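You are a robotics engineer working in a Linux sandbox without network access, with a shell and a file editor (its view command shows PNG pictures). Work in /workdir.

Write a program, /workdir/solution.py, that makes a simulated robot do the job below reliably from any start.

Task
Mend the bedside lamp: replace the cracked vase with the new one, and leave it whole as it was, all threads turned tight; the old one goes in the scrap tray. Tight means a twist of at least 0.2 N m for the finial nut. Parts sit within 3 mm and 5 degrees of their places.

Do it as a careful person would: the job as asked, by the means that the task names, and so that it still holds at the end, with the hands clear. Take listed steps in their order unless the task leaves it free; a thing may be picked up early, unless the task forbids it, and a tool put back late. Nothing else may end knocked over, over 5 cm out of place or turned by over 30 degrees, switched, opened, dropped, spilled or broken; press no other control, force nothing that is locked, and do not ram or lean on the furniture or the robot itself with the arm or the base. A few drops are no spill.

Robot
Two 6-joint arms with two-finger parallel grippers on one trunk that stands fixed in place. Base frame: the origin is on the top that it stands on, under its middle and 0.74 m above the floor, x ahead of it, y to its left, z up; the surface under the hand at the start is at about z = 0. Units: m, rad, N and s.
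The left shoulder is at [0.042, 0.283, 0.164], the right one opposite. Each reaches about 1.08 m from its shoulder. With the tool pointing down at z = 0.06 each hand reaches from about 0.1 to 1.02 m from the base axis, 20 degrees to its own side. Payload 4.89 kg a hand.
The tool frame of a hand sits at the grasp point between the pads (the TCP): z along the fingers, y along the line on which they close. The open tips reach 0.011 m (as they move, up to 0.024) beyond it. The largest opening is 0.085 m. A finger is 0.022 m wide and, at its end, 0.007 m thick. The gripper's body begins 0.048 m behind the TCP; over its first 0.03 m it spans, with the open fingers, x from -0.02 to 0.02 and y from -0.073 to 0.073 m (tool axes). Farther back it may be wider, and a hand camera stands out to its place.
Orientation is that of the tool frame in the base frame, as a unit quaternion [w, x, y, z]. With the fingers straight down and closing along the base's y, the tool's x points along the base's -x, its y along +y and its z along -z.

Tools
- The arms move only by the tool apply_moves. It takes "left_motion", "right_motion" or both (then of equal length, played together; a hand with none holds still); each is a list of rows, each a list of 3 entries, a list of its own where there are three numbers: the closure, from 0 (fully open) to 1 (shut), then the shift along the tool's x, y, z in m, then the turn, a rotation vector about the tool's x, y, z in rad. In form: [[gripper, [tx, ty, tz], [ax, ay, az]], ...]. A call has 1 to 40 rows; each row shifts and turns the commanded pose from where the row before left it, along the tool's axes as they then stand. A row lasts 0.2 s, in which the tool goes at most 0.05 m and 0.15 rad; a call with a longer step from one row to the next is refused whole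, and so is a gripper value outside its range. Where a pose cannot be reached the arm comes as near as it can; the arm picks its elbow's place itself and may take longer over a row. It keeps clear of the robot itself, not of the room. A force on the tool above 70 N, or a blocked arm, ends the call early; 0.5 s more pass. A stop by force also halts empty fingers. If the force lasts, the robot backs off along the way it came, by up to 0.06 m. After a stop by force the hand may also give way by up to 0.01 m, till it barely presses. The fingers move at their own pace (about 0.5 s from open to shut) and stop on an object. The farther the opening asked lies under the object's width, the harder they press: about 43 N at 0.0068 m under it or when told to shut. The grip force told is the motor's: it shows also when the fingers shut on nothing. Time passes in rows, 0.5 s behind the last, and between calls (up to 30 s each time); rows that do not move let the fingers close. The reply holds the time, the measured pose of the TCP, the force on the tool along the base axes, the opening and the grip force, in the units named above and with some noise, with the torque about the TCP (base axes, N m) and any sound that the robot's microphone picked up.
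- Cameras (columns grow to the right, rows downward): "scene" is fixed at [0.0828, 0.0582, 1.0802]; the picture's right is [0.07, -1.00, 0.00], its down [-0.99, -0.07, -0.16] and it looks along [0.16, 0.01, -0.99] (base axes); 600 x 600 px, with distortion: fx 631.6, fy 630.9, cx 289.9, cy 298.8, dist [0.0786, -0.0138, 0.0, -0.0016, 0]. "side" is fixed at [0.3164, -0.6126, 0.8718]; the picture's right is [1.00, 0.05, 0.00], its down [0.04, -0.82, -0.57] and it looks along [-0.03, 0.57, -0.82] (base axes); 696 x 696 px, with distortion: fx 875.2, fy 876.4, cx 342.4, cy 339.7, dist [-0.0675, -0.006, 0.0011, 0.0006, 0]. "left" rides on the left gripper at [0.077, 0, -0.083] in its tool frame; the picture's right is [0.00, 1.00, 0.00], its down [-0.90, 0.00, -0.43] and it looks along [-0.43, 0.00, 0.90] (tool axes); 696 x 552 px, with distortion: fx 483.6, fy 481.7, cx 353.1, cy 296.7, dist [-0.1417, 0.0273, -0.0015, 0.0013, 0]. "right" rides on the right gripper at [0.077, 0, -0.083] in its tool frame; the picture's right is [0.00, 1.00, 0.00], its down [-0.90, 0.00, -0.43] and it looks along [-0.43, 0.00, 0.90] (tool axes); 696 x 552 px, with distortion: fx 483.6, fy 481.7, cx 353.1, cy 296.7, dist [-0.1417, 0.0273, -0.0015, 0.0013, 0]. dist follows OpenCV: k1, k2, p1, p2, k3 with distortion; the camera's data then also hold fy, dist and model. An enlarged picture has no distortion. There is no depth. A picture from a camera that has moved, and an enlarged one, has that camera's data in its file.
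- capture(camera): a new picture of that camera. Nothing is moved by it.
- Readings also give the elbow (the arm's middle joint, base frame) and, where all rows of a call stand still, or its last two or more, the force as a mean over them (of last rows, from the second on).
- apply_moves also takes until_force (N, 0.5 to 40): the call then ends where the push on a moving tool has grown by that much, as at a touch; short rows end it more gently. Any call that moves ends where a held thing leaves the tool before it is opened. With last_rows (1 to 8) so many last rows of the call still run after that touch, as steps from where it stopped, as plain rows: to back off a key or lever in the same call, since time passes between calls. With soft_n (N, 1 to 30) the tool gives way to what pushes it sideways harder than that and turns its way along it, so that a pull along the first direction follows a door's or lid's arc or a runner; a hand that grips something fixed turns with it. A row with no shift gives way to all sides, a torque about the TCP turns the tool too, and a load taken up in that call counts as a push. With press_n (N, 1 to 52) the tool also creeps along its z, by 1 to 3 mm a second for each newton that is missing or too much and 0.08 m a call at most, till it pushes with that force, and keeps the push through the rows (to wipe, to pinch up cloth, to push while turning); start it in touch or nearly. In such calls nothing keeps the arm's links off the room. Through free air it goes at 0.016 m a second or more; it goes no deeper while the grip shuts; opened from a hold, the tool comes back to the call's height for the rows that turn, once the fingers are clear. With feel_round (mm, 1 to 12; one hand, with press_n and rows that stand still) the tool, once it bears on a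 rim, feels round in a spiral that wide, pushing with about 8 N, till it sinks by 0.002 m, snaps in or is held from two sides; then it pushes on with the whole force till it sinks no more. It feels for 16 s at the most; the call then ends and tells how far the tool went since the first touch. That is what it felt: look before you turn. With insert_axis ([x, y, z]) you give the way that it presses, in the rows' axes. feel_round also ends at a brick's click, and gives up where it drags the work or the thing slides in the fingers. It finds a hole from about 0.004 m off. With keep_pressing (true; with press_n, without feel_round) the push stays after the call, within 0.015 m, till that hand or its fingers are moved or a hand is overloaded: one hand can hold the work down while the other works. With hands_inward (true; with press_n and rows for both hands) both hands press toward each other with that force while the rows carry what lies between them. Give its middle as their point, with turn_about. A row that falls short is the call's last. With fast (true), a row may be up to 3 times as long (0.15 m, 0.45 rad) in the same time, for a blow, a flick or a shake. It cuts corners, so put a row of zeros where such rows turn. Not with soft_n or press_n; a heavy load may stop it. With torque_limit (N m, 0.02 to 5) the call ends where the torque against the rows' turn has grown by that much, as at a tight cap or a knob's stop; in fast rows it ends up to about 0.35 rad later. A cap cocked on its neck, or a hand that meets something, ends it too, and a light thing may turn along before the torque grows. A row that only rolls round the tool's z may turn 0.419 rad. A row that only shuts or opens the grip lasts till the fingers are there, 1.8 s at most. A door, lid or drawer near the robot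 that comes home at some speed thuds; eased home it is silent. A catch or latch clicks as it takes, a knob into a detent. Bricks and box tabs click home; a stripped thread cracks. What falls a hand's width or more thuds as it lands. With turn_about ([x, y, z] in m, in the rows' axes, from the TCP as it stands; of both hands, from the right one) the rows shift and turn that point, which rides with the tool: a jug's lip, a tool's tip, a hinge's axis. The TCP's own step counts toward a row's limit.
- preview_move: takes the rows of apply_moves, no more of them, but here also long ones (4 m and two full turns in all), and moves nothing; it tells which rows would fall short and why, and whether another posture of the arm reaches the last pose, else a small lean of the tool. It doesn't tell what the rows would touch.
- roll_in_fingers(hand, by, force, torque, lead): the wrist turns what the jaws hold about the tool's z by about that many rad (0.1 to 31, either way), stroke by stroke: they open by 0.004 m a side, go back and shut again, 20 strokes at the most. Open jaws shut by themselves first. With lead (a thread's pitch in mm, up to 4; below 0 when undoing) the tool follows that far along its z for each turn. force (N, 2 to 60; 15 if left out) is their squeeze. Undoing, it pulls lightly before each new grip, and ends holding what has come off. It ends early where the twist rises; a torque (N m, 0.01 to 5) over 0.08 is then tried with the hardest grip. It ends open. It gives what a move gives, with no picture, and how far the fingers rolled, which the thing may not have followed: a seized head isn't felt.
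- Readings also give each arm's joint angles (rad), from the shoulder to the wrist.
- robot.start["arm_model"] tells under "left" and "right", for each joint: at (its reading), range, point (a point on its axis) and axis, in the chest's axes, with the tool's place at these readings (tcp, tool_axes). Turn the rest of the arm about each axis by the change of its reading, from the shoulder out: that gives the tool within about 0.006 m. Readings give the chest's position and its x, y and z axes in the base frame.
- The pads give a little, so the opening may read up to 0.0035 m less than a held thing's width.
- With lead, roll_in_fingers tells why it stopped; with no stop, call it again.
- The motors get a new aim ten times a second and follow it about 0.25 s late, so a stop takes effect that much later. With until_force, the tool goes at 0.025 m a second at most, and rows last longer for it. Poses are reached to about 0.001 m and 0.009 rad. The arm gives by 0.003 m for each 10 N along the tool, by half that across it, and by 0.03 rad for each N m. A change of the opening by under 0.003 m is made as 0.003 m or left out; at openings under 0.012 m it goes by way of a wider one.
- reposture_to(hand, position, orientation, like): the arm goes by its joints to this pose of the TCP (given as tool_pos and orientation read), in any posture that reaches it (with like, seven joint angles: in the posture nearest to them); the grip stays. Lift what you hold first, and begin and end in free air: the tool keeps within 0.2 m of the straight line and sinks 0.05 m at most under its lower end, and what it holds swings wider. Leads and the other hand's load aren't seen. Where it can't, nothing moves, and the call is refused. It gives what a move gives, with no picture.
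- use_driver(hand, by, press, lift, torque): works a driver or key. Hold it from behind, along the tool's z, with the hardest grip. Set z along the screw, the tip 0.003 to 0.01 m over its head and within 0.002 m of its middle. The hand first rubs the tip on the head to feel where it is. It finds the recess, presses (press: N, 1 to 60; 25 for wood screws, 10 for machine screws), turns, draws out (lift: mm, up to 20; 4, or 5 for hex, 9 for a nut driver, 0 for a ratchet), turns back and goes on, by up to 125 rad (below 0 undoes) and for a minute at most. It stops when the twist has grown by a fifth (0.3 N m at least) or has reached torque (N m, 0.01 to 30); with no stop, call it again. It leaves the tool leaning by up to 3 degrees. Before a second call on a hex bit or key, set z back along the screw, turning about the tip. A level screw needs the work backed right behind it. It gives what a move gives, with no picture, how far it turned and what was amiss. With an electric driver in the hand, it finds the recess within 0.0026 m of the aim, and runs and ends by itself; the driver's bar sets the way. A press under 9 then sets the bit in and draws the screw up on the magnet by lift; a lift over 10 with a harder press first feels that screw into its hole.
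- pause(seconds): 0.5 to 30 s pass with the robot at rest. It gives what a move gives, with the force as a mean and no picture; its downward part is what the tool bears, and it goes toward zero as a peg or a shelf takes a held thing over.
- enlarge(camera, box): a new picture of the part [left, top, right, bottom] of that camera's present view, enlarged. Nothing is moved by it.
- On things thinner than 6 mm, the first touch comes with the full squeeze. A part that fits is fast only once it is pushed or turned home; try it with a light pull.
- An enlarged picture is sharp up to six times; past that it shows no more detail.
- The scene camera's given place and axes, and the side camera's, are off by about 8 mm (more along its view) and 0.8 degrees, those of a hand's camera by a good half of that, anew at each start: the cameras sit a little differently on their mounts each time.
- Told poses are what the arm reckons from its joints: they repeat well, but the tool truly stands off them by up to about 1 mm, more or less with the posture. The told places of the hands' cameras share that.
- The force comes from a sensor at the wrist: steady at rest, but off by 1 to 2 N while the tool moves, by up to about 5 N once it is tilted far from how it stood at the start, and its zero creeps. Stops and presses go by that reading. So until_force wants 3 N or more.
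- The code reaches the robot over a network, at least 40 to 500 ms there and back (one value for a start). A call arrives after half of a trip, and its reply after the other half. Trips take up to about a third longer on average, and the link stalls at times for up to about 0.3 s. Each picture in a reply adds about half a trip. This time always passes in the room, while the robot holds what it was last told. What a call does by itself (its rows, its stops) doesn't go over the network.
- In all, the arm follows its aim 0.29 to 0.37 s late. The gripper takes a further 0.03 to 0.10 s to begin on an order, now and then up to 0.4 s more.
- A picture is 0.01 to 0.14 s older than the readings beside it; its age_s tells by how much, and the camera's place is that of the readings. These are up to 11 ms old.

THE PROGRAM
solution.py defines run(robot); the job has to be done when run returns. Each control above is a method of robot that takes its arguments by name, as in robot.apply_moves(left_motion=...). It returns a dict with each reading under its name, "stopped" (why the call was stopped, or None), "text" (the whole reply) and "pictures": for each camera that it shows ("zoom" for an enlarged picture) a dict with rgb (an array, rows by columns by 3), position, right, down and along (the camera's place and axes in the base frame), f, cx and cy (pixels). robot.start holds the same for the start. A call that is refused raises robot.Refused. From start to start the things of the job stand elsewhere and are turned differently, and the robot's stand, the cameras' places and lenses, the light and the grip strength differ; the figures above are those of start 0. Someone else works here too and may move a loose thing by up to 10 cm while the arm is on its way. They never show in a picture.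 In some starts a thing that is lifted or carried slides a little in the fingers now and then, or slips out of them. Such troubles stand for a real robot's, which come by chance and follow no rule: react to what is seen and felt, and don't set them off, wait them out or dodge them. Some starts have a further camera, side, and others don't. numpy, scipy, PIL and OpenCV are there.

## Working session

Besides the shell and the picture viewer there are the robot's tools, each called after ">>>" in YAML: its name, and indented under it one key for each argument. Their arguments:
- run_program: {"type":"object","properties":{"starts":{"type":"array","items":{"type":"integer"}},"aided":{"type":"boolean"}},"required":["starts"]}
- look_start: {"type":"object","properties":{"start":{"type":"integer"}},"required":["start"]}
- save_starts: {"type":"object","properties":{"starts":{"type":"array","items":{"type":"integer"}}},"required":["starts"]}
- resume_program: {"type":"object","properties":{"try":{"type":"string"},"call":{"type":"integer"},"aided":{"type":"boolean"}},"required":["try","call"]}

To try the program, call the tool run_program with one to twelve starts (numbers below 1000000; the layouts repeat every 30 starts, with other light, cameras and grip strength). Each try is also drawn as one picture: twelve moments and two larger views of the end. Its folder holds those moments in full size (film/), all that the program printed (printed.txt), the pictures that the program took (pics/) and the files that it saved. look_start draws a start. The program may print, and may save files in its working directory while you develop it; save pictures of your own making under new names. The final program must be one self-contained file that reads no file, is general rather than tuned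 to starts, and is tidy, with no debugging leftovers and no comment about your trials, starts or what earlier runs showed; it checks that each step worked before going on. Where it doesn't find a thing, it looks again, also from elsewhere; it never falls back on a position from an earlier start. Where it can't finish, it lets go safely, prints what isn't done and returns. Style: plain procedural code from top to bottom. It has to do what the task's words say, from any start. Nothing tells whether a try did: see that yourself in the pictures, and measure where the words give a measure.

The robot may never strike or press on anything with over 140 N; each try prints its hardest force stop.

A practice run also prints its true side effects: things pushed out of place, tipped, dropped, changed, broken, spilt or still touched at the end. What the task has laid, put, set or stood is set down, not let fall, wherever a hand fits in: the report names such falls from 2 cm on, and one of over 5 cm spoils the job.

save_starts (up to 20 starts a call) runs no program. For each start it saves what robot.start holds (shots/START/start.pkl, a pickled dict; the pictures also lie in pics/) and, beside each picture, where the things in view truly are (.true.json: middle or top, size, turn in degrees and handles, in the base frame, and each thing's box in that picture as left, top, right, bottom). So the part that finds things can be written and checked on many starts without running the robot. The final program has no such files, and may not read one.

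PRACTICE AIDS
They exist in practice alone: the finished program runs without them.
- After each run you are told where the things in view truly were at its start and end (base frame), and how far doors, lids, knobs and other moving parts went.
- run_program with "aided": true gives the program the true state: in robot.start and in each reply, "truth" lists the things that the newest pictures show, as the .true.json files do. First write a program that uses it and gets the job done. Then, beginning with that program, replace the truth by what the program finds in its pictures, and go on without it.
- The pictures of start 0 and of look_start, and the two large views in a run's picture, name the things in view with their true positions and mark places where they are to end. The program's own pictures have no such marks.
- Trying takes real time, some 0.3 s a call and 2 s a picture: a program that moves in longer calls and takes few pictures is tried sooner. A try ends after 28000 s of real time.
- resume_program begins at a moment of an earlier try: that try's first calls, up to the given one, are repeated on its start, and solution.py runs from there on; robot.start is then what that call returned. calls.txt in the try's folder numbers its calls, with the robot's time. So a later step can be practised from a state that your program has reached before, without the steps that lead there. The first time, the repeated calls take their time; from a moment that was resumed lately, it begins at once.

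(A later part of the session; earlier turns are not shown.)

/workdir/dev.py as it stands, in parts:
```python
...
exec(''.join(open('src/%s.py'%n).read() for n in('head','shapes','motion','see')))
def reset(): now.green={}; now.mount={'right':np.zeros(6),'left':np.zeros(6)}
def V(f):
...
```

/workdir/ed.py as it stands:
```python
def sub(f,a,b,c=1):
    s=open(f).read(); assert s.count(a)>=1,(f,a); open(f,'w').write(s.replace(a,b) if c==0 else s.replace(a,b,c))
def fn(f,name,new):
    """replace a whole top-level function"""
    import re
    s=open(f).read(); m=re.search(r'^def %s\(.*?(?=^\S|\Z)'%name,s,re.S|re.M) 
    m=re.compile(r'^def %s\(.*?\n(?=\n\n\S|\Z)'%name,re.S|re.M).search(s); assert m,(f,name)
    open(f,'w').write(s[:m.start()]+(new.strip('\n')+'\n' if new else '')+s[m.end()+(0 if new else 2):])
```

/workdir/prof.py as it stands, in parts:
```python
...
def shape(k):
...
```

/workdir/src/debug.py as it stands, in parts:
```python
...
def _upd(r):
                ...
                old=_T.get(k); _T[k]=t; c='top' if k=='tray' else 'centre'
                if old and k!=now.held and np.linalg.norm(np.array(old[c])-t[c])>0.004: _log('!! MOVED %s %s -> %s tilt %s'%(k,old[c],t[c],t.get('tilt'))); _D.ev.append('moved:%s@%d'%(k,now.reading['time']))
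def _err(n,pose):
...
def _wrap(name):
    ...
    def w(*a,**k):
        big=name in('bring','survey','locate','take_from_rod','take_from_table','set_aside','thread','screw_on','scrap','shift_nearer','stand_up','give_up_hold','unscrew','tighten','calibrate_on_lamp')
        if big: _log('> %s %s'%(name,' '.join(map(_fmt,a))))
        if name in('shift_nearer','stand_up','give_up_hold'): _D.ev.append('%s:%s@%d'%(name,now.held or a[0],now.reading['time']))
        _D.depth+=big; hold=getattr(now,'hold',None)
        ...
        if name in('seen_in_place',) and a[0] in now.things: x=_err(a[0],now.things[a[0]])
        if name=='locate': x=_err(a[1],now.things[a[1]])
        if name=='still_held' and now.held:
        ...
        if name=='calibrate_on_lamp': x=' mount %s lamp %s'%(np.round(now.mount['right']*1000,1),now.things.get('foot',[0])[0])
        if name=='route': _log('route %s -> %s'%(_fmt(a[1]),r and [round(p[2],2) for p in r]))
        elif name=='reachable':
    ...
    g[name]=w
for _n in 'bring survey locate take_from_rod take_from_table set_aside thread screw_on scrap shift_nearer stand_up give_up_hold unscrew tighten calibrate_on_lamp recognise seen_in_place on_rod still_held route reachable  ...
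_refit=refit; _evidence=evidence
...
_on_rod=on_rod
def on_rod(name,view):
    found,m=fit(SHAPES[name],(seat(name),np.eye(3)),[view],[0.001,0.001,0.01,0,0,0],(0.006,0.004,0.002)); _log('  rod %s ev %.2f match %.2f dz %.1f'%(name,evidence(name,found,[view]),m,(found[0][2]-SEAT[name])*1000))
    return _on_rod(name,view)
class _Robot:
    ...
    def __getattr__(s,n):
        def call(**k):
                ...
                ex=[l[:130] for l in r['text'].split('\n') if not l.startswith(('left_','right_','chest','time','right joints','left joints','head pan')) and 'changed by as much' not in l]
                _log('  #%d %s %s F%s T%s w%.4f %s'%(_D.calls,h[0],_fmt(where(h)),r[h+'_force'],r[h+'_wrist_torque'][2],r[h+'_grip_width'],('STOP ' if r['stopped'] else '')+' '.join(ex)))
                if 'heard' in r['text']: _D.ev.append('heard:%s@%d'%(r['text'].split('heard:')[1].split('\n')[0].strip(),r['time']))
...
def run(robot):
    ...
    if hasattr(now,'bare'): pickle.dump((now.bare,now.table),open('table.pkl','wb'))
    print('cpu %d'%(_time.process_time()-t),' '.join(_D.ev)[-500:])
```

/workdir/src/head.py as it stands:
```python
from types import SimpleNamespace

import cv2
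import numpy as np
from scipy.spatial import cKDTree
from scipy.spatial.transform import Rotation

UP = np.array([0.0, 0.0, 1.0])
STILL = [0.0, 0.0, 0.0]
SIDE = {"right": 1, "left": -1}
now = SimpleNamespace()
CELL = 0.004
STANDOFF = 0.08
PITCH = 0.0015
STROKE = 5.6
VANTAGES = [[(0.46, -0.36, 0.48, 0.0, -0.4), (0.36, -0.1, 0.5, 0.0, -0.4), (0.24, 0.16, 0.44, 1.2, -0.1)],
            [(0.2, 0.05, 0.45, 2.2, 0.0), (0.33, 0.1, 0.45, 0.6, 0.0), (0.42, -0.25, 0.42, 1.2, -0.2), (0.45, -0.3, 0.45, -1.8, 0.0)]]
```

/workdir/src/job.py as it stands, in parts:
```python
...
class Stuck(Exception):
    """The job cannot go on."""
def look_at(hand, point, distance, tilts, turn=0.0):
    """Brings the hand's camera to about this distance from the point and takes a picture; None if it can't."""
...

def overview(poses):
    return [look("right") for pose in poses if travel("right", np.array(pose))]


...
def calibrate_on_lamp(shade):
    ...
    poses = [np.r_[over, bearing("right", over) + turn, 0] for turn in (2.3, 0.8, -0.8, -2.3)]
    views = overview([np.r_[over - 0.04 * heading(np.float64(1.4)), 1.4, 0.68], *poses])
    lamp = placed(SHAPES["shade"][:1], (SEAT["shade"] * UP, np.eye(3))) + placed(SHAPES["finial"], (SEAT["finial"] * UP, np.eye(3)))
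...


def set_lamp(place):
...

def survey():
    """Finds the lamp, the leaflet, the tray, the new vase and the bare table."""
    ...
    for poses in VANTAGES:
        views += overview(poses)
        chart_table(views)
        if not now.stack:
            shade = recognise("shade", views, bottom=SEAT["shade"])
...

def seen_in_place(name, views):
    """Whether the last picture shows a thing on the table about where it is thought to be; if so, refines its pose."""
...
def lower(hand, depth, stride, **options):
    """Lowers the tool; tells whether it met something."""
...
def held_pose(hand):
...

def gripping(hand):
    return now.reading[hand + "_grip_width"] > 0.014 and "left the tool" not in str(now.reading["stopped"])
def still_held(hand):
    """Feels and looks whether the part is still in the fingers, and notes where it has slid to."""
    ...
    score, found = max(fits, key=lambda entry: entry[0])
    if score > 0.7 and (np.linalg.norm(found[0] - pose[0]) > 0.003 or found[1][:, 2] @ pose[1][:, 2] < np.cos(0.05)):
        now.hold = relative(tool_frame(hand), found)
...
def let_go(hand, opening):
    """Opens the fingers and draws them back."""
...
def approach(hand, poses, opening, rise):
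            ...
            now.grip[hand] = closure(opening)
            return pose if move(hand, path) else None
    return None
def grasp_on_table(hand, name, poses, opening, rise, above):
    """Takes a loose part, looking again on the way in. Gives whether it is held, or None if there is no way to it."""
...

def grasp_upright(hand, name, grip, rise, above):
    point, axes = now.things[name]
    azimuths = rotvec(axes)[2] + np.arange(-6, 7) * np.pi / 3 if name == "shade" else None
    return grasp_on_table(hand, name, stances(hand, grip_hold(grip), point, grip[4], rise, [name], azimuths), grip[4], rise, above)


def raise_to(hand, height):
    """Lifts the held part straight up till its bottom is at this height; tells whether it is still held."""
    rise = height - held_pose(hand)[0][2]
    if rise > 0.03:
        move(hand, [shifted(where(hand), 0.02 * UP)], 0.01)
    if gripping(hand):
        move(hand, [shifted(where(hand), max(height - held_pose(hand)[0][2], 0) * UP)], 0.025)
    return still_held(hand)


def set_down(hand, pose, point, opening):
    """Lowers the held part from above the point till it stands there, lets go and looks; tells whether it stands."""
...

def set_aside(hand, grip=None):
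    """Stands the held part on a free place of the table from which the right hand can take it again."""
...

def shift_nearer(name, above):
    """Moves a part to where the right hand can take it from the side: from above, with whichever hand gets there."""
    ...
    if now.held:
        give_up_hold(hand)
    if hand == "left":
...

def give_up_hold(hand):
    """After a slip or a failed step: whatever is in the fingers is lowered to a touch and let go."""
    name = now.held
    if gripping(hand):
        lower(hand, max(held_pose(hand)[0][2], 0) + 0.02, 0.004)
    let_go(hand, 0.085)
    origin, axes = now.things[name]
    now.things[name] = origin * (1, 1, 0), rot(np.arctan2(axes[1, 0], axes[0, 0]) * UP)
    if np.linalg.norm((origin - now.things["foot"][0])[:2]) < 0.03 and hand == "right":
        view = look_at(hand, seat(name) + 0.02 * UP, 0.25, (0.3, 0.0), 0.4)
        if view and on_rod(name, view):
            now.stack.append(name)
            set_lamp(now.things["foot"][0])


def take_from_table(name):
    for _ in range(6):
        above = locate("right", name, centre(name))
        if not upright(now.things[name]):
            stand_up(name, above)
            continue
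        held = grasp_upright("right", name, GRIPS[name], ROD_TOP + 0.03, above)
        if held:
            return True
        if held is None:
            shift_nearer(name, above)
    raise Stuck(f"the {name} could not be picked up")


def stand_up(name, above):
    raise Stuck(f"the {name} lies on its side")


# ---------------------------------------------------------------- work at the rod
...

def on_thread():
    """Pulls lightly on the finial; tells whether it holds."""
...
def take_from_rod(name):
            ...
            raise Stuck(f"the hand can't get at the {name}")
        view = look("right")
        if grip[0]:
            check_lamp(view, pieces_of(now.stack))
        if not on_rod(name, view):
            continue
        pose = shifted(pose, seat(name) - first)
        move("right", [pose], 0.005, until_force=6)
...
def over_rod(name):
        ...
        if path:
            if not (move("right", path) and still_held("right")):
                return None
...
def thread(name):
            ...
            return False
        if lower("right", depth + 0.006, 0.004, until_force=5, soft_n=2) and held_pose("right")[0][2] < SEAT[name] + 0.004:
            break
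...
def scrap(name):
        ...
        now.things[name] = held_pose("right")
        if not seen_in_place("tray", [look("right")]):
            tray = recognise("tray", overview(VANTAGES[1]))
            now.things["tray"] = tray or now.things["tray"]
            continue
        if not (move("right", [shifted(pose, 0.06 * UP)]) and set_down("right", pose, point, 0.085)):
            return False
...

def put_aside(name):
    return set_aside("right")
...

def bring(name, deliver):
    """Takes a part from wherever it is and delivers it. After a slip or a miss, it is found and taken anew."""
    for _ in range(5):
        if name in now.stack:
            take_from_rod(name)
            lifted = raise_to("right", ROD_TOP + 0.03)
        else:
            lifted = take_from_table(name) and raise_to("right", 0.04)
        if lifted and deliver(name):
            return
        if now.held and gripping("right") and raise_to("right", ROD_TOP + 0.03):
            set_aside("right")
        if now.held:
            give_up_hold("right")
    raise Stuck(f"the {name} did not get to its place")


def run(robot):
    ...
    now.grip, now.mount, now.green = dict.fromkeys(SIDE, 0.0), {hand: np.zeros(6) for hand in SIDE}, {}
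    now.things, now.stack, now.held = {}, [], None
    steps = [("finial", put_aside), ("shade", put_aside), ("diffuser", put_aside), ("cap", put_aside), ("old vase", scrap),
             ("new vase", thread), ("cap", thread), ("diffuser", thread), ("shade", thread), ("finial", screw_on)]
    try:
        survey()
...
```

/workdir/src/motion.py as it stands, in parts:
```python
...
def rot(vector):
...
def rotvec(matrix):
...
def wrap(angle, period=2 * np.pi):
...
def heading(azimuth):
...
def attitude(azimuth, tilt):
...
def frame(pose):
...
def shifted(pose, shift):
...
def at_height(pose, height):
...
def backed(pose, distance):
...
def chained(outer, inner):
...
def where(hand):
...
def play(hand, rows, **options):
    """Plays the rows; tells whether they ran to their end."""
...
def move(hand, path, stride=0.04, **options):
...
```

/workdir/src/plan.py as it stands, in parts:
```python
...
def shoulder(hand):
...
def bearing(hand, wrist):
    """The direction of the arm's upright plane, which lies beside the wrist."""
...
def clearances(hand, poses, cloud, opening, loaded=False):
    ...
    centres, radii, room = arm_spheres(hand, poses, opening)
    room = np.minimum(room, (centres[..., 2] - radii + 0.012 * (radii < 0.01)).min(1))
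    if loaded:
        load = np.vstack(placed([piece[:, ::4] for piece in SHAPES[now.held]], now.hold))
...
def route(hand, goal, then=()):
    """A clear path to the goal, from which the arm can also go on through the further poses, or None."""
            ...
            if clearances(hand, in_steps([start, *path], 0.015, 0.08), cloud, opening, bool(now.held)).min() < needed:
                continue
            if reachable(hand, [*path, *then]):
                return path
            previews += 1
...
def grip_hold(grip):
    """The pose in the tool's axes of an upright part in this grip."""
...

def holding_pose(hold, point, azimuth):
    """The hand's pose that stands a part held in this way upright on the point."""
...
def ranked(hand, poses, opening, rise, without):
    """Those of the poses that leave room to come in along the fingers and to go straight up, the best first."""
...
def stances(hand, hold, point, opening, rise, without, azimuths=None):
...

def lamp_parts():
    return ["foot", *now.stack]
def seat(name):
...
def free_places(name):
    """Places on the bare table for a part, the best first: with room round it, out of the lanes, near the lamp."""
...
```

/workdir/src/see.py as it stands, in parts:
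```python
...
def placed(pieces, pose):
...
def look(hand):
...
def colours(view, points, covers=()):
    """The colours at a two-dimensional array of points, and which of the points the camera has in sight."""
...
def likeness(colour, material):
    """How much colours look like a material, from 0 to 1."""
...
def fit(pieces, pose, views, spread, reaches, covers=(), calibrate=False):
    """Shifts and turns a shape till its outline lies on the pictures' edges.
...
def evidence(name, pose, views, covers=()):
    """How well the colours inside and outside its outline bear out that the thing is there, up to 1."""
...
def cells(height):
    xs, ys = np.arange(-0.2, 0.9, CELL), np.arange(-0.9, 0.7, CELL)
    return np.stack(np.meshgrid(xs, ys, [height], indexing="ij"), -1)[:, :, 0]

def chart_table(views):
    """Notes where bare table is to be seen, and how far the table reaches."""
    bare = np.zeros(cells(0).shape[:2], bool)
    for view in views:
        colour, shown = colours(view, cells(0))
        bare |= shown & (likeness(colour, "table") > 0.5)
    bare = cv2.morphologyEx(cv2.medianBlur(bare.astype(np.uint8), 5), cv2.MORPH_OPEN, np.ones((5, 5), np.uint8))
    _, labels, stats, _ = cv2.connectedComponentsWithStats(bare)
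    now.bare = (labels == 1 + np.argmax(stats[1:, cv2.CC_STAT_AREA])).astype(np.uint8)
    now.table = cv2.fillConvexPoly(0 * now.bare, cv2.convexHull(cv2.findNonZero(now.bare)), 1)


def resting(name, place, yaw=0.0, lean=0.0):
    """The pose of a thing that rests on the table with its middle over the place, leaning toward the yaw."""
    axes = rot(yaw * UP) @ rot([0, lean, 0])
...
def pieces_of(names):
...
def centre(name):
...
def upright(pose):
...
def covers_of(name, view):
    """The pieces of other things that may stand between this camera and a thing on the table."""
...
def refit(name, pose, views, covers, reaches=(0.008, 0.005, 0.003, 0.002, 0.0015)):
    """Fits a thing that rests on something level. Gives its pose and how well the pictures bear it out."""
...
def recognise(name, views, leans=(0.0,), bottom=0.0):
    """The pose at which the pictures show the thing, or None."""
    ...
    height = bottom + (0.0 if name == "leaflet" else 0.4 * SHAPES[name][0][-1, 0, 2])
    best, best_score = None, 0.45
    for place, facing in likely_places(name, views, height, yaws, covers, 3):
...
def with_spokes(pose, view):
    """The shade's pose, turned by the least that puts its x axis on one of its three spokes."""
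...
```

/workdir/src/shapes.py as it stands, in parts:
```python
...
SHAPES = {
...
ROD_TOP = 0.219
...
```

```bash
cd /workdir && python3 - <<'E'
from ed import *
sub('src/see.py','best, best_score = None, 0.45','best, best_score = None, 0.45 if LEANS.get(name) else 0.35')
fn('src/see.py','chart_table','''
def chart_table(views):
    """Adds to the chart where bare table is to be seen, and how far the table reaches."""
    bare = now.bare > 0
    for view in views:
        colour, shown = colours(view, cells(0))
        bare |= shown & (likeness(colour, "table") > 0.5)
    bare = cv2.morphologyEx(cv2.medianBlur(bare.astype(np.uint8), 5), cv2.MORPH_OPEN, np.ones((5, 5), np.uint8))
    _, labels, stats, _ = cv2.connectedComponentsWithStats(bare)
    if len(stats) > 1:
        now.bare = (labels == 1 + np.argmax(stats[1:, cv2.CC_STAT_AREA])).astype(np.uint8)
        now.table = cv2.fillConvexPoly(0 * now.bare, cv2.convexHull(cv2.findNonZero(now.bare)), 1)
        now.wall = cells(0)[now.bare > 0, 0].max()
''')
sub('src/see.py','np.arange(-0.9, 0.7, CELL)','np.arange(-0.9, 0.9, CELL)')
sub('dev.py',"now.green={};","now.green={}; now.bare=now.table=np.zeros(cells(0).shape[:2],np.uint8);")
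sub('src/plan.py','''    room = np.minimum(room, (centres[..., 2] - radii + 0.012 * (radii < 0.01)).min(1))
''','''    room = np.minimum(room, (np.minimum(centres[..., 2] + 0.012 * (radii < 0.01), now.wall - centres[..., 0]) - radii).min(1))
''')
fn('src/plan.py','travel','''
def follow(hand, path):
    return move(hand, path, 0.025 if now.held else 0.04)


def travel(hand, goal, then=()):
    path = route(hand, goal, then)
    return path is not None and follow(hand, path)
''')
fn('src/plan.py','holding_pose','''
def righting_tilt(axes):
    """The hand's tilt at which a part with these axes in the tool's stands upright."""
    return np.arctan2(-axes[0, 2], -axes[2, 2])


def holding_pose(hold, point, azimuth):
    """The hand's pose that stands a part held in this way upright on the point."""
    tilt = righting_tilt(hold[1])
    return np.r_[point - attitude(np.float64(azimuth), tilt) @ hold[0], azimuth, tilt]


def standing_hold():
    """The held part's foothold in the tool's axes, once it is upright or as near to that as the hand can lean."""
    axes = attitude(np.float64(0), np.clip(righting_tilt(now.hold[1]), *TILTS))
    points = np.vstack(placed(SHAPES[now.held], chained((np.zeros(3), axes), now.hold)))
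    return np.r_[(points.max(0) + points.min(0))[:2] / 2, points[:, 2].min()] @ axes, axes.T
''')
sub('src/plan.py','''def lamp_parts():''','''def fallen_stances(hand, name):
    """Poses with the fingers across a part that has fallen over; those from which the hand can right it come first."""
    origin, axes = now.things[name]
    point, poses = origin + GRIPS[name][1] * axes[:, 2], []
    plane = bearing(hand, point)
    azimuths = np.arange(12) * np.pi / 6 if axes[2, 2] < -0.99 else np.arctan2(axes[1, 2], axes[0, 2]) + np.array([0, np.pi])
    for azimuth in plane + wrap(azimuths - plane):
        for tilt in np.array([-1.1, -0.9, -0.6, -0.3, 0.0, 0.25, 0.45]):
            pose = backed(np.r_[point, azimuth, tilt], 0.01)
            poses.append(at_height(pose, max(pose[2], 0.0025 + 0.0225 * np.cos(tilt) + 0.011 * abs(np.sin(tilt)))))
    poses = ranked(hand, poses, GRIPS[name][4], 0.06, [name])
    tilts = np.array([righting_tilt(frame(pose)[1].T @ axes) for pose in poses])
    shortfalls = np.round(np.abs(tilts - np.clip(tilts, *TILTS)) / 0.3)
    return [poses[k] for k in np.argsort(shortfalls, kind="stable")]


def lamp_parts():''')
sub('src/head.py','STROKE = 5.6\n','STROKE = 5.6\nTILTS = (-1.25, 0.72)\n')

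J='src/job.py'
fn(J,'overview','''
def overview(hand, poses):
    """Pictures from those of the poses that the hand gets to; the left hand takes their mirror images."""
    mirror = np.array([1, SIDE[hand], 1, SIDE[hand], 1])
    views = [look(hand) for pose in poses if travel(hand, pose * mirror)]
    chart_table(views)
    return views
''')
fn(J,'rest','''
def resting_path(hand):
    turns = np.array([0.3, 0.8, 1.3, 1.8] if hand == "left" else [0.2, -0.4])
    return [np.r_[shoulder(hand) + 0.52 * heading(turn) + 0.3 * UP, turn + 0.25 * SIDE[hand], 0] for turn in turns]


def rest(hand):
    """Swings an arm out of the other's way."""
    path = resting_path(hand)
    if not (travel(hand, path[0], path[1:]) and move(hand, path[1:])):
        raise Stuck(f"the {hand} arm can't get out of the way")


def call_in_left():
    """Brings the left arm in place of the right one, and learns from the lamp how its camera sits."""
    rest("right")
    move("left", resting_path("left")[::-1])
    if not now.mount["left"].any():
        views = views_round("left", now.things["foot"][0], 0.36)
        fit(SHAPES["foot"], now.things["foot"], views, [0] * 6, (0.016, 0.012, 0.008, 0.005, 0.003, 0.002),
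            pieces_of(now.stack), calibrate=True)
''')
sub(J,'''def overview(hand, poses):''','''def views_round(hand, point, distance):
    views = [view for turn in (1.2, -1.2) for view in [look_at(hand, point, distance, (0.0, -0.3), turn)] if view]
    if not views:
        raise Stuck(f"the {hand} hand can't get a look at the lamp")
    return views


def overview(hand, poses):''')
sub(J,'views = overview([np.r_[over - 0.04','views = overview("right", [np.r_[over - 0.04')
sub(J,'''        views += overview(poses)
        chart_table(views)
''','''        views += overview("right", poses)
''')
sub(J,'''                continue
            chart_table(views)
''','''                continue
''')
sub(J,'''def survey():''','''def find_lamp_again():
    name, place = "shade" if "shade" in now.stack else "foot", now.things["foot"][0]
    views = views_round("right", place + 0.1 * UP, 0.35)
    poses = {part: now.things.pop(part) for part in lamp_parts()}
    pose = recognise(name, views, bottom=SEAT.get(name, 0.0))
    now.things.update(poses)
    if pose and np.linalg.norm((pose[0] - place)[:2]) > 0.003:
        set_lamp(refit(name, pose, views, ())[0][0] * (1, 1, 0))


def survey():''')
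fn(J,'on_rod','''
def on_rod(name, view, leeway=0.004):
    """Whether the picture shows the part on the rod, within the leeway of its seat."""
    found, _ = fit(SHAPES[name], (seat(name), np.eye(3)), [view], [0.001, 0.001, 0.01, 0, 0, 0], (0.006, 0.004, 0.002))
    return evidence(name, found, [view]) > 0.2 and abs(found[0][2] - SEAT[name]) < leeway
''')
fn(J,'seen_in_place','''
def seen_in_place(name, views, leeway=0.007):
    """Whether the last picture shows a thing on the table about where it is thought to be; if so, refines its pose."""
    covers = covers_of(name, views[-1])
    pose, score = refit(name, now.things[name], views[-1:], covers)
    if score < 0.25 or np.linalg.norm(pose[0] - now.things[name][0]) > leeway:
        return False
    now.things[name] = refit(name, pose, views, covers, (0.003, 0.002, 0.0015))[0]
    return True
''')
fn(J,'locate','''
def inspect(hand, name):
    """Looks for a part from close above its supposed place. If it is in sight, notes its pose and gives the picture."""
    for _ in range(3):
        place, (origin, axes) = centre(name), now.things[name]
        view = look_at(hand, place, 0.25, (-0.3, 0.0))
        pose = view and recognise(name, [view], (0.0, *LEANS[name]))
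        if not pose:
            return None
        now.things[name], views = pose, [view]
        if np.linalg.norm((centre(name) - place)[:2]) > 0.05:
            continue
        if not upright(pose) or np.linalg.norm(pose[0] - origin) > 0.005:
            views += [side for side in [look_at(hand, centre(name), 0.22, (0.45, 0.2, 0.0), 0.6)] if side]
            pose = recognise(name, views, (0.0, *LEANS[name])) or pose
        pose = refit(name, pose, views, covers_of(name, view))[0]
        now.things[name] = with_spokes((pose[0], axes), view) if name == "shade" else pose
        return view
    return None


def locate(hand, name):
    """Finds a loose part: where it was last, then round there, then anywhere. Gives its picture from above, or None."""
    place, above = centre(name), inspect(hand, name)
    for poses in ([], *VANTAGES):
        if above:
            break
        views = overview(hand, poses) if poses else [view for view in [look_at(hand, place, 0.45, (-0.3, 0.0), 0.9)] if view]
        pose = views and recognise(name, views, (0.0, *LEANS[name]))
        if pose:
            now.things[name] = pose
            above = inspect(hand, name)
    return above
''')
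sub(J,'''def gripping(hand):''','''def held_bottom(hand):
    return np.vstack(placed(SHAPES[now.held], held_pose(hand)))[:, 2].min()


def gripping(hand):''')
sub(J,'np.linalg.norm(found[0] - pose[0]) > 0.003 or','np.linalg.norm(found[0] - pose[0]) > 0.004 or')
sub(J,'return pose if move(hand, path) else None','return pose if follow(hand, path) else None')
fn(J,'grasp_upright','''
def grasp_upright(hand, name, grip, rise, above):
    point, axes = now.things[name]
    azimuths = rotvec(axes)[2] + np.arange(-6, 7) * np.pi / 3 if name == "shade" else None
    poses = stances(hand, grip_hold(grip), point, grip[4], rise, [name], azimuths)
    return grasp_on_table(hand, name, poses, grip[4], rise, above)
''')
fn(J,'raise_to','''
def raise_to(hand, height):
    """Lifts the held part straight up till its bottom is at this height; tells whether it is still held."""
    if height - held_bottom(hand) > 0.03:
        move(hand, [shifted(where(hand), 0.02 * UP)], 0.01)
    if gripping(hand):
        follow(hand, [shifted(where(hand), max(height - held_bottom(hand), 0) * UP)])
    return still_held(hand)
''')
fn(J,'set_down','''
def set_down(hand, azimuth, point):
    """Lowers the held part from above the point till it stands there and lets go; tells whether that went well."""
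    name = now.held
    if not still_held(hand):
        return False
    move(hand, [holding_pose(standing_hold(), point + 0.015 * UP, azimuth)], 0.005, until_force=4)
    if not (lower(hand, 0.03, 0.002) and gripping(hand)) or held_bottom(hand) > point[2] + 0.016:
        return False
    let_go(hand, GRIPS[name][4])
    suppose_standing(name, point[2])
    return True


def suppose_standing(name, height):
    axes = now.things[name][1]
    now.things[name] = np.r_[centre(name)[:2], height], rot(np.arctan2(axes[1, 0], axes[0, 0]) * UP)
''')
fn(J,'set_aside','''
def set_aside(name, hand="right"):
    """Stands the held part on a free place of the table from which the right hand can take it again."""
    grip, hold, tries = GRIPS[name], standing_hold(), 0
    azimuths = where(hand)[3] + np.arange(-3, 4) * np.pi / 3 if name == "shade" else None
    for point in free_places(name)[:400]:
        if not stances("right", grip_hold(grip), point, grip[4], 0.2, [name], azimuths):
            continue
        for pose in stances(hand, hold, point, grip[4], 0.05, [name], azimuths)[:2]:
            tries += 1
            path = route(hand, shifted(pose, 0.04 * UP), [pose, backed(pose, STANDOFF)])
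            if path:
                return follow(hand, path) and set_down(hand, pose[3], point) and seen_in_place(name, [look(hand)])
        if tries > 24:
            break
    raise Stuck(f"there is no free place for the {name}")
''')
fn(J,'shift_nearer','''
def restage(hand, name, above):
    """Stands a fallen or awkwardly placed part where the right hand can take it; False if this hand can't get at it."""
    if upright(now.things[name]):
        held = grasp_upright(hand, name, TOP_GRIPS[name], 0.06, above)
    else:
        held = grasp_on_table(hand, name, fallen_stances(hand, name), GRIPS[name][4], 0.06, above)
    if held and raise_to(hand, 0.04):
        set_aside(name, hand)
    if now.held:
        give_up_hold(hand)
    return held is not None
''')
fn(J,'give_up_hold','''
def give_up_hold(hand):
    """After a slip or a failed step: whatever is in the fingers is lowered to a touch and let go."""
    name = now.held
    if gripping(hand):
        lower(hand, max(held_bottom(hand), 0) + 0.02, 0.004)
    let_go(hand, 0.085)
    suppose_standing(name, 0.0)
    if np.linalg.norm((centre(name) - now.things["foot"][0])[:2]) < 0.06:
        view = look_at(hand, seat(name) + 0.02 * UP, 0.25, (0.3, 0.0), 0.4)
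        if view and on_rod(name, view, 0.012):
            now.stack.append(name)
            now.things[name] = seat(name), with_spokes((seat(name), np.eye(3)), view)[1] if name == "shade" else np.eye(3)
''')
fn(J,'take_from_table','''
def take_from_table(name):
    """Finds a loose part and takes it in the right hand, standing it up or shifting it first if need be."""
    for _ in range(8):
        above, held = locate("right", name), None
        if above and upright(now.things[name]):
            held = grasp_upright("right", name, GRIPS[name], ROD_TOP + 0.03, above)
        if held:
            return
        if held is None and not (above and restage("right", name, above)):
            call_in_left()
            above = locate("left", name)
            helped = above and restage("left", name, above)
            rest("left")
            if not helped:
                raise Stuck(f"the {name} is out of both hands' sight or reach")
    raise Stuck(f"the {name} could not be picked up")
''')
fn(J,'stand_up','')
fn(J,'on_thread','''
def pull():
    return now.free_force - now.reading["right_force"][2]


def on_thread():
    """Pulls lightly on the finial and eases off again; tells whether it holds."""
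    height = where("right")[2]
    for _ in range(5):
        play("right", [[1.0, [0.0, 0.0, -0.0018], STILL]])
        if pull() > 3.5:
            play("right", [[1.0, [0.0, 0.0, pull() * GIVE], STILL]])
            return True
        if where("right")[2] > height + 0.0025:
            break
    return False
''')
sub('src/head.py','STROKE = 5.6\n','STROKE = 5.6\nGIVE = 0.0003\n')
sub(J,'''        if not on_rod(name, view):
            continue
''','''        if not on_rod(name, view, 0.012):
            find_lamp_again()
            continue
''')
sub(J,'if not (move("right", path) and still_held("right")):','if not (follow("right", path) and still_held("right")):',0)
sub(J,'held_pose("right")[0][2] < SEAT[name] + 0.004:','held_pose("right")[0][2] < SEAT[name] + 0.006:')
fn(J,'twist','')
fn(J,'put_aside','')
sub(J,'put_aside','set_aside',0)
sub(J,'''if not seen_in_place("tray", [look("right")]):
            tray = recognise("tray", overview(VANTAGES[1]))''','''if not seen_in_place("tray", [look("right")], 0.015):
            tray = recognise("tray", overview("right", VANTAGES[0]))''')
sub(J,'set_down("right", pose, point, 0.085)','set_down("right", pose[3], point)')
sub(J,'''        view = look("right")
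        return evidence(name, now.things[name], [view]) > 0.25''','''        return evidence(name, now.things[name], [look("right")]) > 0.15''')
fn(J,'bring','''
def bring(name, deliver):
    """Takes a part from wherever it is and delivers it. After a slip or a miss, it is found and taken anew."""
    for _ in range(5):
        from_rod = name in now.stack
        if from_rod:
            take_from_rod(name)
        else:
            take_from_table(name)
        if raise_to("right", ROD_TOP + 0.03 if from_rod else 0.04) and deliver(name):
            return
        if now.held and gripping("right") and raise_to("right", ROD_TOP + 0.03):
            set_aside(name)
        if now.held:
            give_up_hold("right")
    raise Stuck(f"the {name} did not get to its place")
''')
sub(J,'''    now.things, now.stack, now.held = {}, [], None
''','''    now.things, now.stack, now.held = {}, [], None
    now.bare, now.table = np.zeros((2, *cells(0).shape[:2]), np.uint8)
    now.wall = cells(0)[..., 0].max()
''')
D='src/debug.py'
sub(D,"'shift_nearer','stand_up','give_up_hold','unscrew'","'restage','call_in_left','find_lamp_again','give_up_hold','unscrew'")
sub(D,"if name in('shift_nearer','stand_up','give_up_hold'): _D.ev.append('%s:%s@%d'%(name,now.held or a[0],now.reading['time']))","if name in('restage','give_up_hold','call_in_left','find_lamp_again'): _D.ev.append('%s:%s@%d'%(name,now.held or a[1:2],now.reading['time']))")
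sub(D,'shift_nearer stand_up','restage call_in_left find_lamp_again inspect')
sub(D,"if name=='locate':","if name in('locate','inspect'):")
sub(D,"def on_rod(name,view):","def on_rod(name,view,*a):")
sub(D,"return _on_rod(name,view)","return _on_rod(name,view,*a)")
sub(D,"[round(p[2],2) for p in r]","[round(float(p[2]),2) for p in r]")
sub(D,"_D.ev.append('moved:%s@%d'%(k,now.reading['time']))","_D.ev+=['moved:%s@%d'%(k,now.reading['time'])]*(sum(e.startswith('moved:'+k) for e in _D.ev)<2)")
sub(D,"('STOP ' if r['stopped'] else '')+' '.join(ex)","('STOP[%s] '%r['stopped'][:70] if r['stopped'] else '')+' '.join(l for l in ex if not l.startswith('stopped'))")
sub(D,"print('cpu %d'%(_time.process_time()-t),' '.join(_D.ev)[-500:])","print('cpu %d'%(_time.process_time()-t),' '.join(_D.ev)[:400])")
E
./mk.sh debug.py; python3 -m pyflakes --version; grep -n "overview(\|set_aside(\|locate(" src/job.py
```

```text
32:def overview(hand, poses):
66:    views = overview("right", [np.r_[over - 0.04 * heading(np.float64(1.4)), 1.4, 0.68], *poses])
101:        views += overview("right", poses)
155:def locate(hand, name):
161:        views = overview(hand, poses) if poses else [view for view in [look_at(hand, place, 0.45, (-0.3, 0.0), 0.9)] if view]
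285:def set_aside(name, hand="right"):
309:        set_aside(name, hand)
332:        above, held = locate("right", name), None
339:            above = locate("left", name)
541:            tray = recognise("tray", overview("right", VANTAGES[0]))
563:            set_aside(name)
python3.13: No module named pyflakes
```

>>> run_program:
  starts: [0,1,2,3,4,5,6,7,8,9]
  aided: true

```text
start 0: the program ran to its end; ended at 179 s after 90 calls; force stops 0; side effects: none; picture: runs/016_start0/film.png
truly, at the start (base frame, m): new vase middle [0.213, 0.116, 0.043], turned 1.0 degrees; brass vase cap middle [0.325, 0.05, 0.116], turned -90.0 degrees; opal diffuser middle [0.325, 0.05, 0.158], turned -90.0 degrees; pleated bedside shade middle [0.325, 0.05, 0.161], turned -90.0 degrees; finial nut middle [0.325, 0.05, 0.224], turned -90.0 degrees; cracked vase middle [0.325, 0.05, 0.067], turned -90.0 degrees; old scrap top [0.353, -0.22, 0.004], turned -113.0 degrees; leaflet middle [0.611, 0.026, 0.133], turned -92.0 degrees; weighted lamp foot middle [0.325, 0.05, 0.109], turned -90.0 degrees
truly, at the end (base frame, m): new vase middle [0.213, 0.116, 0.043], turned 1.0 degrees; brass vase cap middle [0.325, 0.05, 0.116], turned -90.0 degrees; opal diffuser middle [0.325, 0.05, 0.158], turned -90.0 degrees; pleated bedside shade middle [0.325, 0.049, 0.161], turned -90.0 degrees; finial nut middle [0.2, -0.08, 0.015], turned -143.0 degrees; cracked vase middle [0.325, 0.05, 0.067], turned -90.0 degrees; old scrap top [0.353, -0.22, 0.004], turned -113.0 degrees; weighted lamp foot middle [0.325, 0.05, 0.109], turned -90.0 degrees; leaflet middle [0.611, 0.026, 0.133], turned -92.0 degrees; scrap tray middle [0.353, -0.22, 0.015], turned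 -113.0 degrees
Stopped: there is no free place for the shade. Not done: set aside the shade, set aside the diffuser, set aside the cap, scrap the old vase, thread the new vase, thread the cap, thread the diffuser, thread the shade, screw on the finial
cpu 11 give_up_hold:shade@156

start 1: the program ran to its end; ended at 584 s after 373 calls; force stops 0; side effects: old finial is still touched; picture: runs/016_start1/film.png
truly, at the start (base frame, m): new vase middle [0.284, 0.235, 0.043], turned -161.0 degrees; brass vase cap middle [0.325, 0.0, 0.116], turned -90.0 degrees; opal diffuser middle [0.325, 0.0, 0.158], turned -90.0 degrees; pleated bedside shade middle [0.325, 0.0, 0.161], turned -90.0 degrees; finial nut middle [0.325, 0.0, 0.224], turned -90.0 degrees; cracked vase middle [0.325, 0.0, 0.067], turned -90.0 degrees; old scrap top [0.386, -0.319, 0.004], turned -113.0 degrees; leaflet middle [0.534, 0.086, 0.133], turned -89.0 degrees
truly, at the end (base frame, m): new vase middle [0.325, 0.0, 0.067], turned -89.0 degrees; brass vase cap middle [0.325, 0.0, 0.116], turned -90.0 degrees; opal diffuser middle [0.324, 0.0, 0.158], turned -88.0 degrees; pleated bedside shade middle [0.324, 0.0, 0.161], turned -86.0 degrees; finial nut middle [0.325, 0.0, 0.224], turned 76.0 degrees; cracked vase middle [0.388, -0.319, 0.047], turned 118.0 degrees; weighted lamp foot middle [0.325, 0.0, 0.109], turned -90.0 degrees; leaflet middle [0.534, 0.086, 0.133], turned -89.0 degrees; scrap tray middle [0.386, -0.319, 0.015], turned -113.0 degrees
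tion.py", line 1281, in w
    try: r=f(*a,**k)
           ~^^^^^^^^
  File "solution.py", line 1182, in tighten
    regrip(min(wrist_roll(), STROKE / 2 - 1.2))
    ~~~~~~^^^^^^^^^^^^^^^^^^^^^^^^^^^^^^^^^^^^^
  File "solution.py", line 1022, in regrip
    play("right", [[loose, STILL, STILL]] + spin(roll - wrist_roll(), loose, 0.4) + [[loose, STILL, STILL], [1.0, STILL, STILL]])
                                            ~~~~^^^^^^^^^^^^^^^^^^^^^^^^^^^^^^^^^
  File "solution.py", line 1012, in spin
    return [[grip, [0.0, 0.0, lead * angle / count / (2 * np.pi)], [0.0, 0.0, angle / count]]] * count
                              ~~~~~~~~~~~~~^~~~~~~
ZeroDivisionError: float division by zero

cpu 17 slid:finial@129 restage:('new vase',)@252 peck:new peck:dif peck:dif peck:dif peck:dif slid:diffuser@424

start 2: the program ran to its end; ended at 556 s after 322 calls; force stops 0; side effects: none; picture: runs/016_start2/film.png
truly, at the start (base frame, m): new vase middle [0.041, 0.115, 0.043], turned 47.0 degrees; opal diffuser middle [0.225, 0.05, 0.158], turned -90.0 degrees; pleated bedside shade middle [0.225, 0.05, 0.161], turned -90.0 degrees; finial nut middle [0.225, 0.05, 0.224], turned -90.0 degrees; cracked vase middle [0.225, 0.05, 0.067], turned -90.0 degrees; old scrap top [0.307, -0.263, 0.004], turned -85.0 degrees; leaflet middle [0.499, 0.112, 0.133], turned -95.0 degrees
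truly, at the end (base frame, m): new vase middle [0.225, 0.05, 0.067], turned -67.0 degrees; opal diffuser middle [0.225, 0.049, 0.158], turned -85.0 degrees; pleated bedside shade middle [0.226, 0.05, 0.161], turned -90.0 degrees; finial nut middle [0.123, 0.181, 0.015], turned -141.0 degrees; cracked vase middle [0.31, -0.265, 0.047], turned -35.0 degrees; old scrap top [0.307, -0.263, 0.004], turned -85.0 degrees
Stopped: the finial is out of both hands' sight or reach. Not done: screw on the finial
cpu 18 slid:finial@140 give_up_hold:cap@225 peck:cap peck:dif moved:finial@507 seen_in_place-no:finial@507 restage:('finial',)@514 call_in_left:()@514 restage:('finial',)@544

start 3: the program ran to its end; ended at 230 s after 114 calls; force stops 0; side effects: none; picture: runs/016_start3/film.png
truly, at the start (base frame, m): new vase middle [0.328, 0.209, 0.043], turned -178.0 degrees; opal diffuser middle [0.275, 0.1, 0.158], turned -90.0 degrees; pleated bedside shade middle [0.275, 0.1, 0.161], turned -90.0 degrees; finial nut middle [0.275, 0.1, 0.224], turned -90.0 degrees; cracked vase middle [0.275, 0.1, 0.067], turned -90.0 degrees; old scrap top [0.385, -0.217, 0.004], turned -86.0 degrees; leaflet middle [0.534, 0.121, 0.133], turned -91.0 degrees; scrap tray middle [0.385, -0.217, 0.015], turned -86.0 degrees
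truly, at the end (base frame, m): new vase middle [0.328, 0.209, 0.043], turned -178.0 degrees; opal diffuser middle [0.275, 0.1, 0.158], turned -90.0 degrees; pleated bedside shade middle [0.277, 0.101, 0.162], turned -92.0 degrees; finial nut middle [0.251, 0.079, 0.194], turned 78.0 degrees; cracked vase middle [0.275, 0.1, 0.067], turned -90.0 degrees; old scrap top [0.385, -0.217, 0.004], turned -86.0 degrees
Stopped: the finial is out of both hands' sight or reach. Not done: set aside the finial, set aside the shade, set aside the diffuser, set aside the cap, scrap the old vase, thread the new vase, thread the cap, thread the diffuser, thread the shade, screw on the finial
cpu 14 set_aside-no:finial@133 give_up_hold:finial@133 on_rod-no:finial@141 restage:('finial',)@169 call_in_left:()@169 restage:('finial',)@216

start 4: the program ran to its end; ended at 603 s after 328 calls; force stops 0; side effects: old finial is still touched; picture: runs/016_start4/film.png
truly, at the start (base frame, m): new vase middle [0.243, 0.144, 0.043], turned 172.0 degrees; brass vase cap middle [0.325, 0.0, 0.116], turned -90.0 degrees; opal diffuser middle [0.325, 0.0, 0.158], turned -90.0 degrees; pleated bedside shade middle [0.325, 0.0, 0.161], turned -90.0 degrees; finial nut middle [0.325, 0.0, 0.224], turned -90.0 degrees; cracked vase middle [0.325, 0.0, 0.067], turned -90.0 degrees; old scrap top [0.377, -0.208, 0.004], turned -125.0 degrees; leaflet middle [0.618, -0.032, 0.133], turned -93.0 degrees; scrap tray middle [0.377, -0.208, 0.015], turned -125.0 degrees; weighted lamp foot middle [0.325, 0.0, 0.109], turned -90.0 degrees
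truly, at the end (base frame, m): new vase middle [0.325, -0.001, 0.067], turned -170.0 degrees; brass vase cap middle [0.325, 0.0, 0.116], turned -90.0 degrees; opal diffuser middle [0.325, 0.0, 0.158], turned -90.0 degrees; pleated bedside shade middle [0.325, 0.0, 0.161], turned -89.0 degrees; finial nut middle [0.325, 0.0, 0.224], turned 162.0 degrees; cracked vase middle [0.378, -0.207, 0.047], turned 138.0 degrees; old scrap top [0.377, -0.208, 0.004], turned -125.0 degrees; weighted lamp foot middle [0.325, 0.0, 0.109], turned -90.0 degrees; scrap tray middle [0.377, -0.208, 0.015], turned -125.0 degrees; leaflet middle [0.618, -0.032, 0.133], turned -93.0 degrees
tion.py", line 1281, in w
    try: r=f(*a,**k)
           ~^^^^^^^^
  File "solution.py", line 1182, in tighten
    regrip(min(wrist_roll(), STROKE / 2 - 1.2))
    ~~~~~~^^^^^^^^^^^^^^^^^^^^^^^^^^^^^^^^^^^^^
  File "solution.py", line 1022, in regrip
    play("right", [[loose, STILL, STILL]] + spin(roll - wrist_roll(), loose, 0.4) + [[loose, STILL, STILL], [1.0, STILL, STILL]])
                                            ~~~~^^^^^^^^^^^^^^^^^^^^^^^^^^^^^^^^^
  File "solution.py", line 1012, in spin
    return [[grip, [0.0, 0.0, lead * angle / count / (2 * np.pi)], [0.0, 0.0, angle / count]]] * count
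                              ~~~~~~~~~~~~~^~~~~~~
ZeroDivisionError: float division by zero

cpu 14 peck:cap restage:('shade',)@418

start 5: the program ran to its end; ended at 184 s after 92 calls; force stops 0; side effects: none; picture: runs/016_start5/film.png
truly, at the start (base frame, m): new vase middle [0.143, 0.214, 0.043], turned 141.0 degrees; opal diffuser middle [0.275, 0.1, 0.158], turned -90.0 degrees; pleated bedside shade middle [0.275, 0.1, 0.161], turned -90.0 degrees; finial nut middle [0.275, 0.1, 0.224], turned -90.0 degrees; cracked vase middle [0.275, 0.1, 0.067], turned -90.0 degrees; old scrap top [0.4, -0.23, 0.004], turned -92.0 degrees; leaflet middle [0.586, 0.089, 0.133], turned -88.0 degrees; scrap tray middle [0.4, -0.23, 0.015], turned -92.0 degrees
truly, at the end (base frame, m): new vase middle [0.143, 0.214, 0.043], turned 141.0 degrees; opal diffuser middle [0.275, 0.1, 0.158], turned -90.0 degrees; pleated bedside shade middle [0.275, 0.1, 0.161], turned -90.0 degrees; finial nut middle [0.28, -0.08, 0.015], turned -156.0 degrees; cracked vase middle [0.275, 0.1, 0.067], turned -90.0 degrees; old scrap top [0.4, -0.23, 0.004], turned -92.0 degrees; weighted lamp foot middle [0.275, 0.1, 0.109], turned -90.0 degrees; leaflet middle [0.586, 0.089, 0.133], turned -88.0 degrees
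Stopped: there is no free place for the shade. Not done: set aside the shade, set aside the diffuser, set aside the cap, scrap the old vase, thread the new vase, thread the cap, thread the diffuser, thread the shade, screw on the finial
cpu 12 slid:finial@129 give_up_hold:shade@160

start 6: the program ran to its end; ended at 501 s after 294 calls; force stops 0; side effects: none; picture: runs/016_start6/film.png
truly, at the start (base frame, m): new vase middle [0.076, 0.211, 0.043], turned -114.0 degrees; brass vase cap middle [0.325, 0.1, 0.116], turned -90.0 degrees; opal diffuser middle [0.325, 0.1, 0.158], turned -90.0 degrees; pleated bedside shade middle [0.325, 0.1, 0.161], turned -90.0 degrees; finial nut middle [0.325, 0.1, 0.224], turned -90.0 degrees; cracked vase middle [0.325, 0.1, 0.067], turned -90.0 degrees; old scrap top [0.388, -0.121, 0.004], turned -97.0 degrees; leaflet middle [0.63, 0.014, 0.133], turned -84.0 degrees
truly, at the end (base frame, m): new vase middle [0.324, 0.1, 0.067], turned -174.0 degrees; brass vase cap middle [0.325, 0.101, 0.116], turned -88.0 degrees; opal diffuser middle [0.324, 0.1, 0.158], turned -89.0 degrees; pleated bedside shade middle [0.241, 0.301, 0.048], turned -90.0 degrees; finial nut middle [0.399, 0.26, 0.015], turned -103.0 degrees; cracked vase middle [0.389, -0.12, 0.047], turned -161.0 degrees; old scrap top [0.388, -0.121, 0.004], turned -97.0 degrees; weighted lamp foot middle [0.325, 0.1, 0.109], turned -90.0 degrees
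Stopped: the shade can't be brought over the rod. Not done: thread the shade, screw on the finial
cpu 15 slid:finial@142 peck:new peck:cap restage:('shade',)@446 give_up_hold:shade@491

start 7: the program ran to its end; ended at 533 s after 314 calls; force stops 0; side effects: old finial is still touched; picture: runs/016_start7/film.png
truly, at the start (base frame, m): new vase middle [0.106, 0.134, 0.043], turned -151.0 degrees; brass vase cap middle [0.275, 0.1, 0.116], turned -90.0 degrees; opal diffuser middle [0.275, 0.1, 0.158], turned -90.0 degrees; pleated bedside shade middle [0.275, 0.1, 0.161], turned -90.0 degrees; finial nut middle [0.275, 0.1, 0.224], turned -90.0 degrees; cracked vase middle [0.275, 0.1, 0.067], turned -90.0 degrees; old scrap top [0.258, -0.11, 0.004], turned -91.0 degrees; leaflet middle [0.531, 0.052, 0.133], turned -78.0 degrees
truly, at the end (base frame, m): new vase middle [0.275, 0.101, 0.067], turned -175.0 degrees; brass vase cap middle [0.275, 0.101, 0.116], turned -80.0 degrees; opal diffuser middle [0.275, 0.1, 0.158], turned -84.0 degrees; pleated bedside shade middle [0.275, 0.1, 0.161], turned -90.0 degrees; finial nut middle [0.275, 0.1, 0.224], turned 51.0 degrees; cracked vase middle [0.258, -0.11, 0.047], turned -15.0 degrees; old scrap top [0.258, -0.11, 0.004], turned -91.0 degrees; weighted lamp foot middle [0.275, 0.1, 0.109], turned -90.0 degrees; leaflet middle [0.531, 0.052, 0.133], turned -78.0 degrees; scrap tray middle [0.258, -0.11, 0.015], turned -91.0 degrees
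tion.py", line 1281, in w
    try: r=f(*a,**k)
           ~^^^^^^^^
  File "solution.py", line 1182, in tighten
    regrip(min(wrist_roll(), STROKE / 2 - 1.2))
    ~~~~~~^^^^^^^^^^^^^^^^^^^^^^^^^^^^^^^^^^^^^
  File "solution.py", line 1022, in regrip
    play("right", [[loose, STILL, STILL]] + spin(roll - wrist_roll(), loose, 0.4) + [[loose, STILL, STILL], [1.0, STILL, STILL]])
                                            ~~~~^^^^^^^^^^^^^^^^^^^^^^^^^^^^^^^^^
  File "solution.py", line 1012, in spin
    return [[grip, [0.0, 0.0, lead * angle / count / (2 * np.pi)], [0.0, 0.0, angle / count]]] * count
                              ~~~~~~~~~~~~~^~~~~~~
ZeroDivisionError: float division by zero

cpu 18 moved:new vase@255 moved:new vase@255 seen_in_place-no:new vase@255 peck:cap

start 8: the program ran to its end; ended at 547 s after 294 calls; force stops 0; side effects: none; picture: runs/016_start8/film.png
truly, at the start (base frame, m): new vase middle [0.204, 0.221, 0.043], turned -32.0 degrees; brass vase cap middle [0.275, 0.1, 0.116], turned -90.0 degrees; opal diffuser middle [0.275, 0.1, 0.158], turned -90.0 degrees; pleated bedside shade middle [0.275, 0.1, 0.161], turned -90.0 degrees; finial nut middle [0.275, 0.1, 0.224], turned -90.0 degrees; cracked vase middle [0.275, 0.1, 0.067], turned -90.0 degrees; old scrap top [0.228, -0.107, 0.004], turned -121.0 degrees
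truly, at the end (base frame, m): new vase middle [0.275, 0.101, 0.067], turned -43.0 degrees; brass vase cap middle [0.275, 0.101, 0.116], turned -86.0 degrees; opal diffuser middle [0.1, 0.121, 0.035], turned -37.0 degrees; pleated bedside shade middle [0.481, -0.2, 0.048], turned -150.0 degrees; finial nut middle [0.359, 0.262, 0.015], turned -104.0 degrees; cracked vase middle [0.229, -0.106, 0.047], turned -23.0 degrees; weighted lamp foot middle [0.275, 0.1, 0.109], turned -90.0 degrees; scrap tray middle [0.228, -0.107, 0.015], turned -121.0 degrees
Stopped: the diffuser could not be picked up. Not done: thread the diffuser, thread the shade, screw on the finial
cpu 20 moved:cap@329 seen_in_place-no:cap@329 seen_in_place-no:diffuser@391 seen_in_place-no:diffuser@413 seen_in_place-no:diffuser@435 seen_in_place-no:diffuser@457 seen_in_place-no:diffuser@478 seen_in_place-no:diffuser@500 seen_in_place-no:diffuser@521 seen_in_place-no:diffuser@543

start 9: the program ran to its end; ended at 575 s after 312 calls; force stops 0; side effects: old finial is still touched; picture: runs/016_start9/film.png
truly, at the start (base frame, m): new vase middle [0.134, 0.016, 0.043], turned 42.0 degrees; brass vase cap middle [0.325, 0.0, 0.116], turned -90.0 degrees; opal diffuser middle [0.325, 0.0, 0.158], turned -90.0 degrees; pleated bedside shade middle [0.325, 0.0, 0.161], turned -90.0 degrees; finial nut middle [0.325, 0.0, 0.224], turned -90.0 degrees; cracked vase middle [0.325, 0.0, 0.067], turned -90.0 degrees; old scrap top [0.465, -0.339, 0.004], turned -59.0 degrees; leaflet middle [0.561, -0.004, 0.133], turned -86.0 degrees; scrap tray middle [0.465, -0.339, 0.015], turned -59.0 degrees; weighted lamp foot middle [0.325, 0.0, 0.109], turned -90.0 degrees
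truly, at the end (base frame, m): new vase middle [0.324, 0.0, 0.067], turned -1.0 degrees; brass vase cap middle [0.325, 0.001, 0.116], turned -90.0 degrees; opal diffuser middle [0.325, 0.0, 0.158], turned -10.0 degrees; pleated bedside shade middle [0.325, 0.0, 0.161], turned -90.0 degrees; finial nut middle [0.325, 0.0, 0.224], turned 57.0 degrees; cracked vase middle [0.466, -0.339, 0.047], turned -118.0 degrees; old scrap top [0.465, -0.339, 0.004], turned -59.0 degrees; weighted lamp foot middle [0.325, 0.0, 0.109], turned -90.0 degrees; leaflet middle [0.561, -0.004, 0.133], turned -86.0 degrees; scrap tray middle [0.465, -0.339, 0.015], turned -59.0 degrees
tion.py", line 1281, in w
    try: r=f(*a,**k)
           ~^^^^^^^^
  File "solution.py", line 1182, in tighten
    regrip(min(wrist_roll(), STROKE / 2 - 1.2))
    ~~~~~~^^^^^^^^^^^^^^^^^^^^^^^^^^^^^^^^^^^^^
  File "solution.py", line 1022, in regrip
    play("right", [[loose, STILL, STILL]] + spin(roll - wrist_roll(), loose, 0.4) + [[loose, STILL, STILL], [1.0, STILL, STILL]])
                                            ~~~~^^^^^^^^^^^^^^^^^^^^^^^^^^^^^^^^^
  File "solution.py", line 1012, in spin
    return [[grip, [0.0, 0.0, lead * angle / count / (2 * np.pi)], [0.0, 0.0, angle / count]]] * count
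                              ~~~~~~~~~~~~~^~~~~~~
ZeroDivisionError: float division by zero

cpu 16 slid:finial@135 peck:new
```

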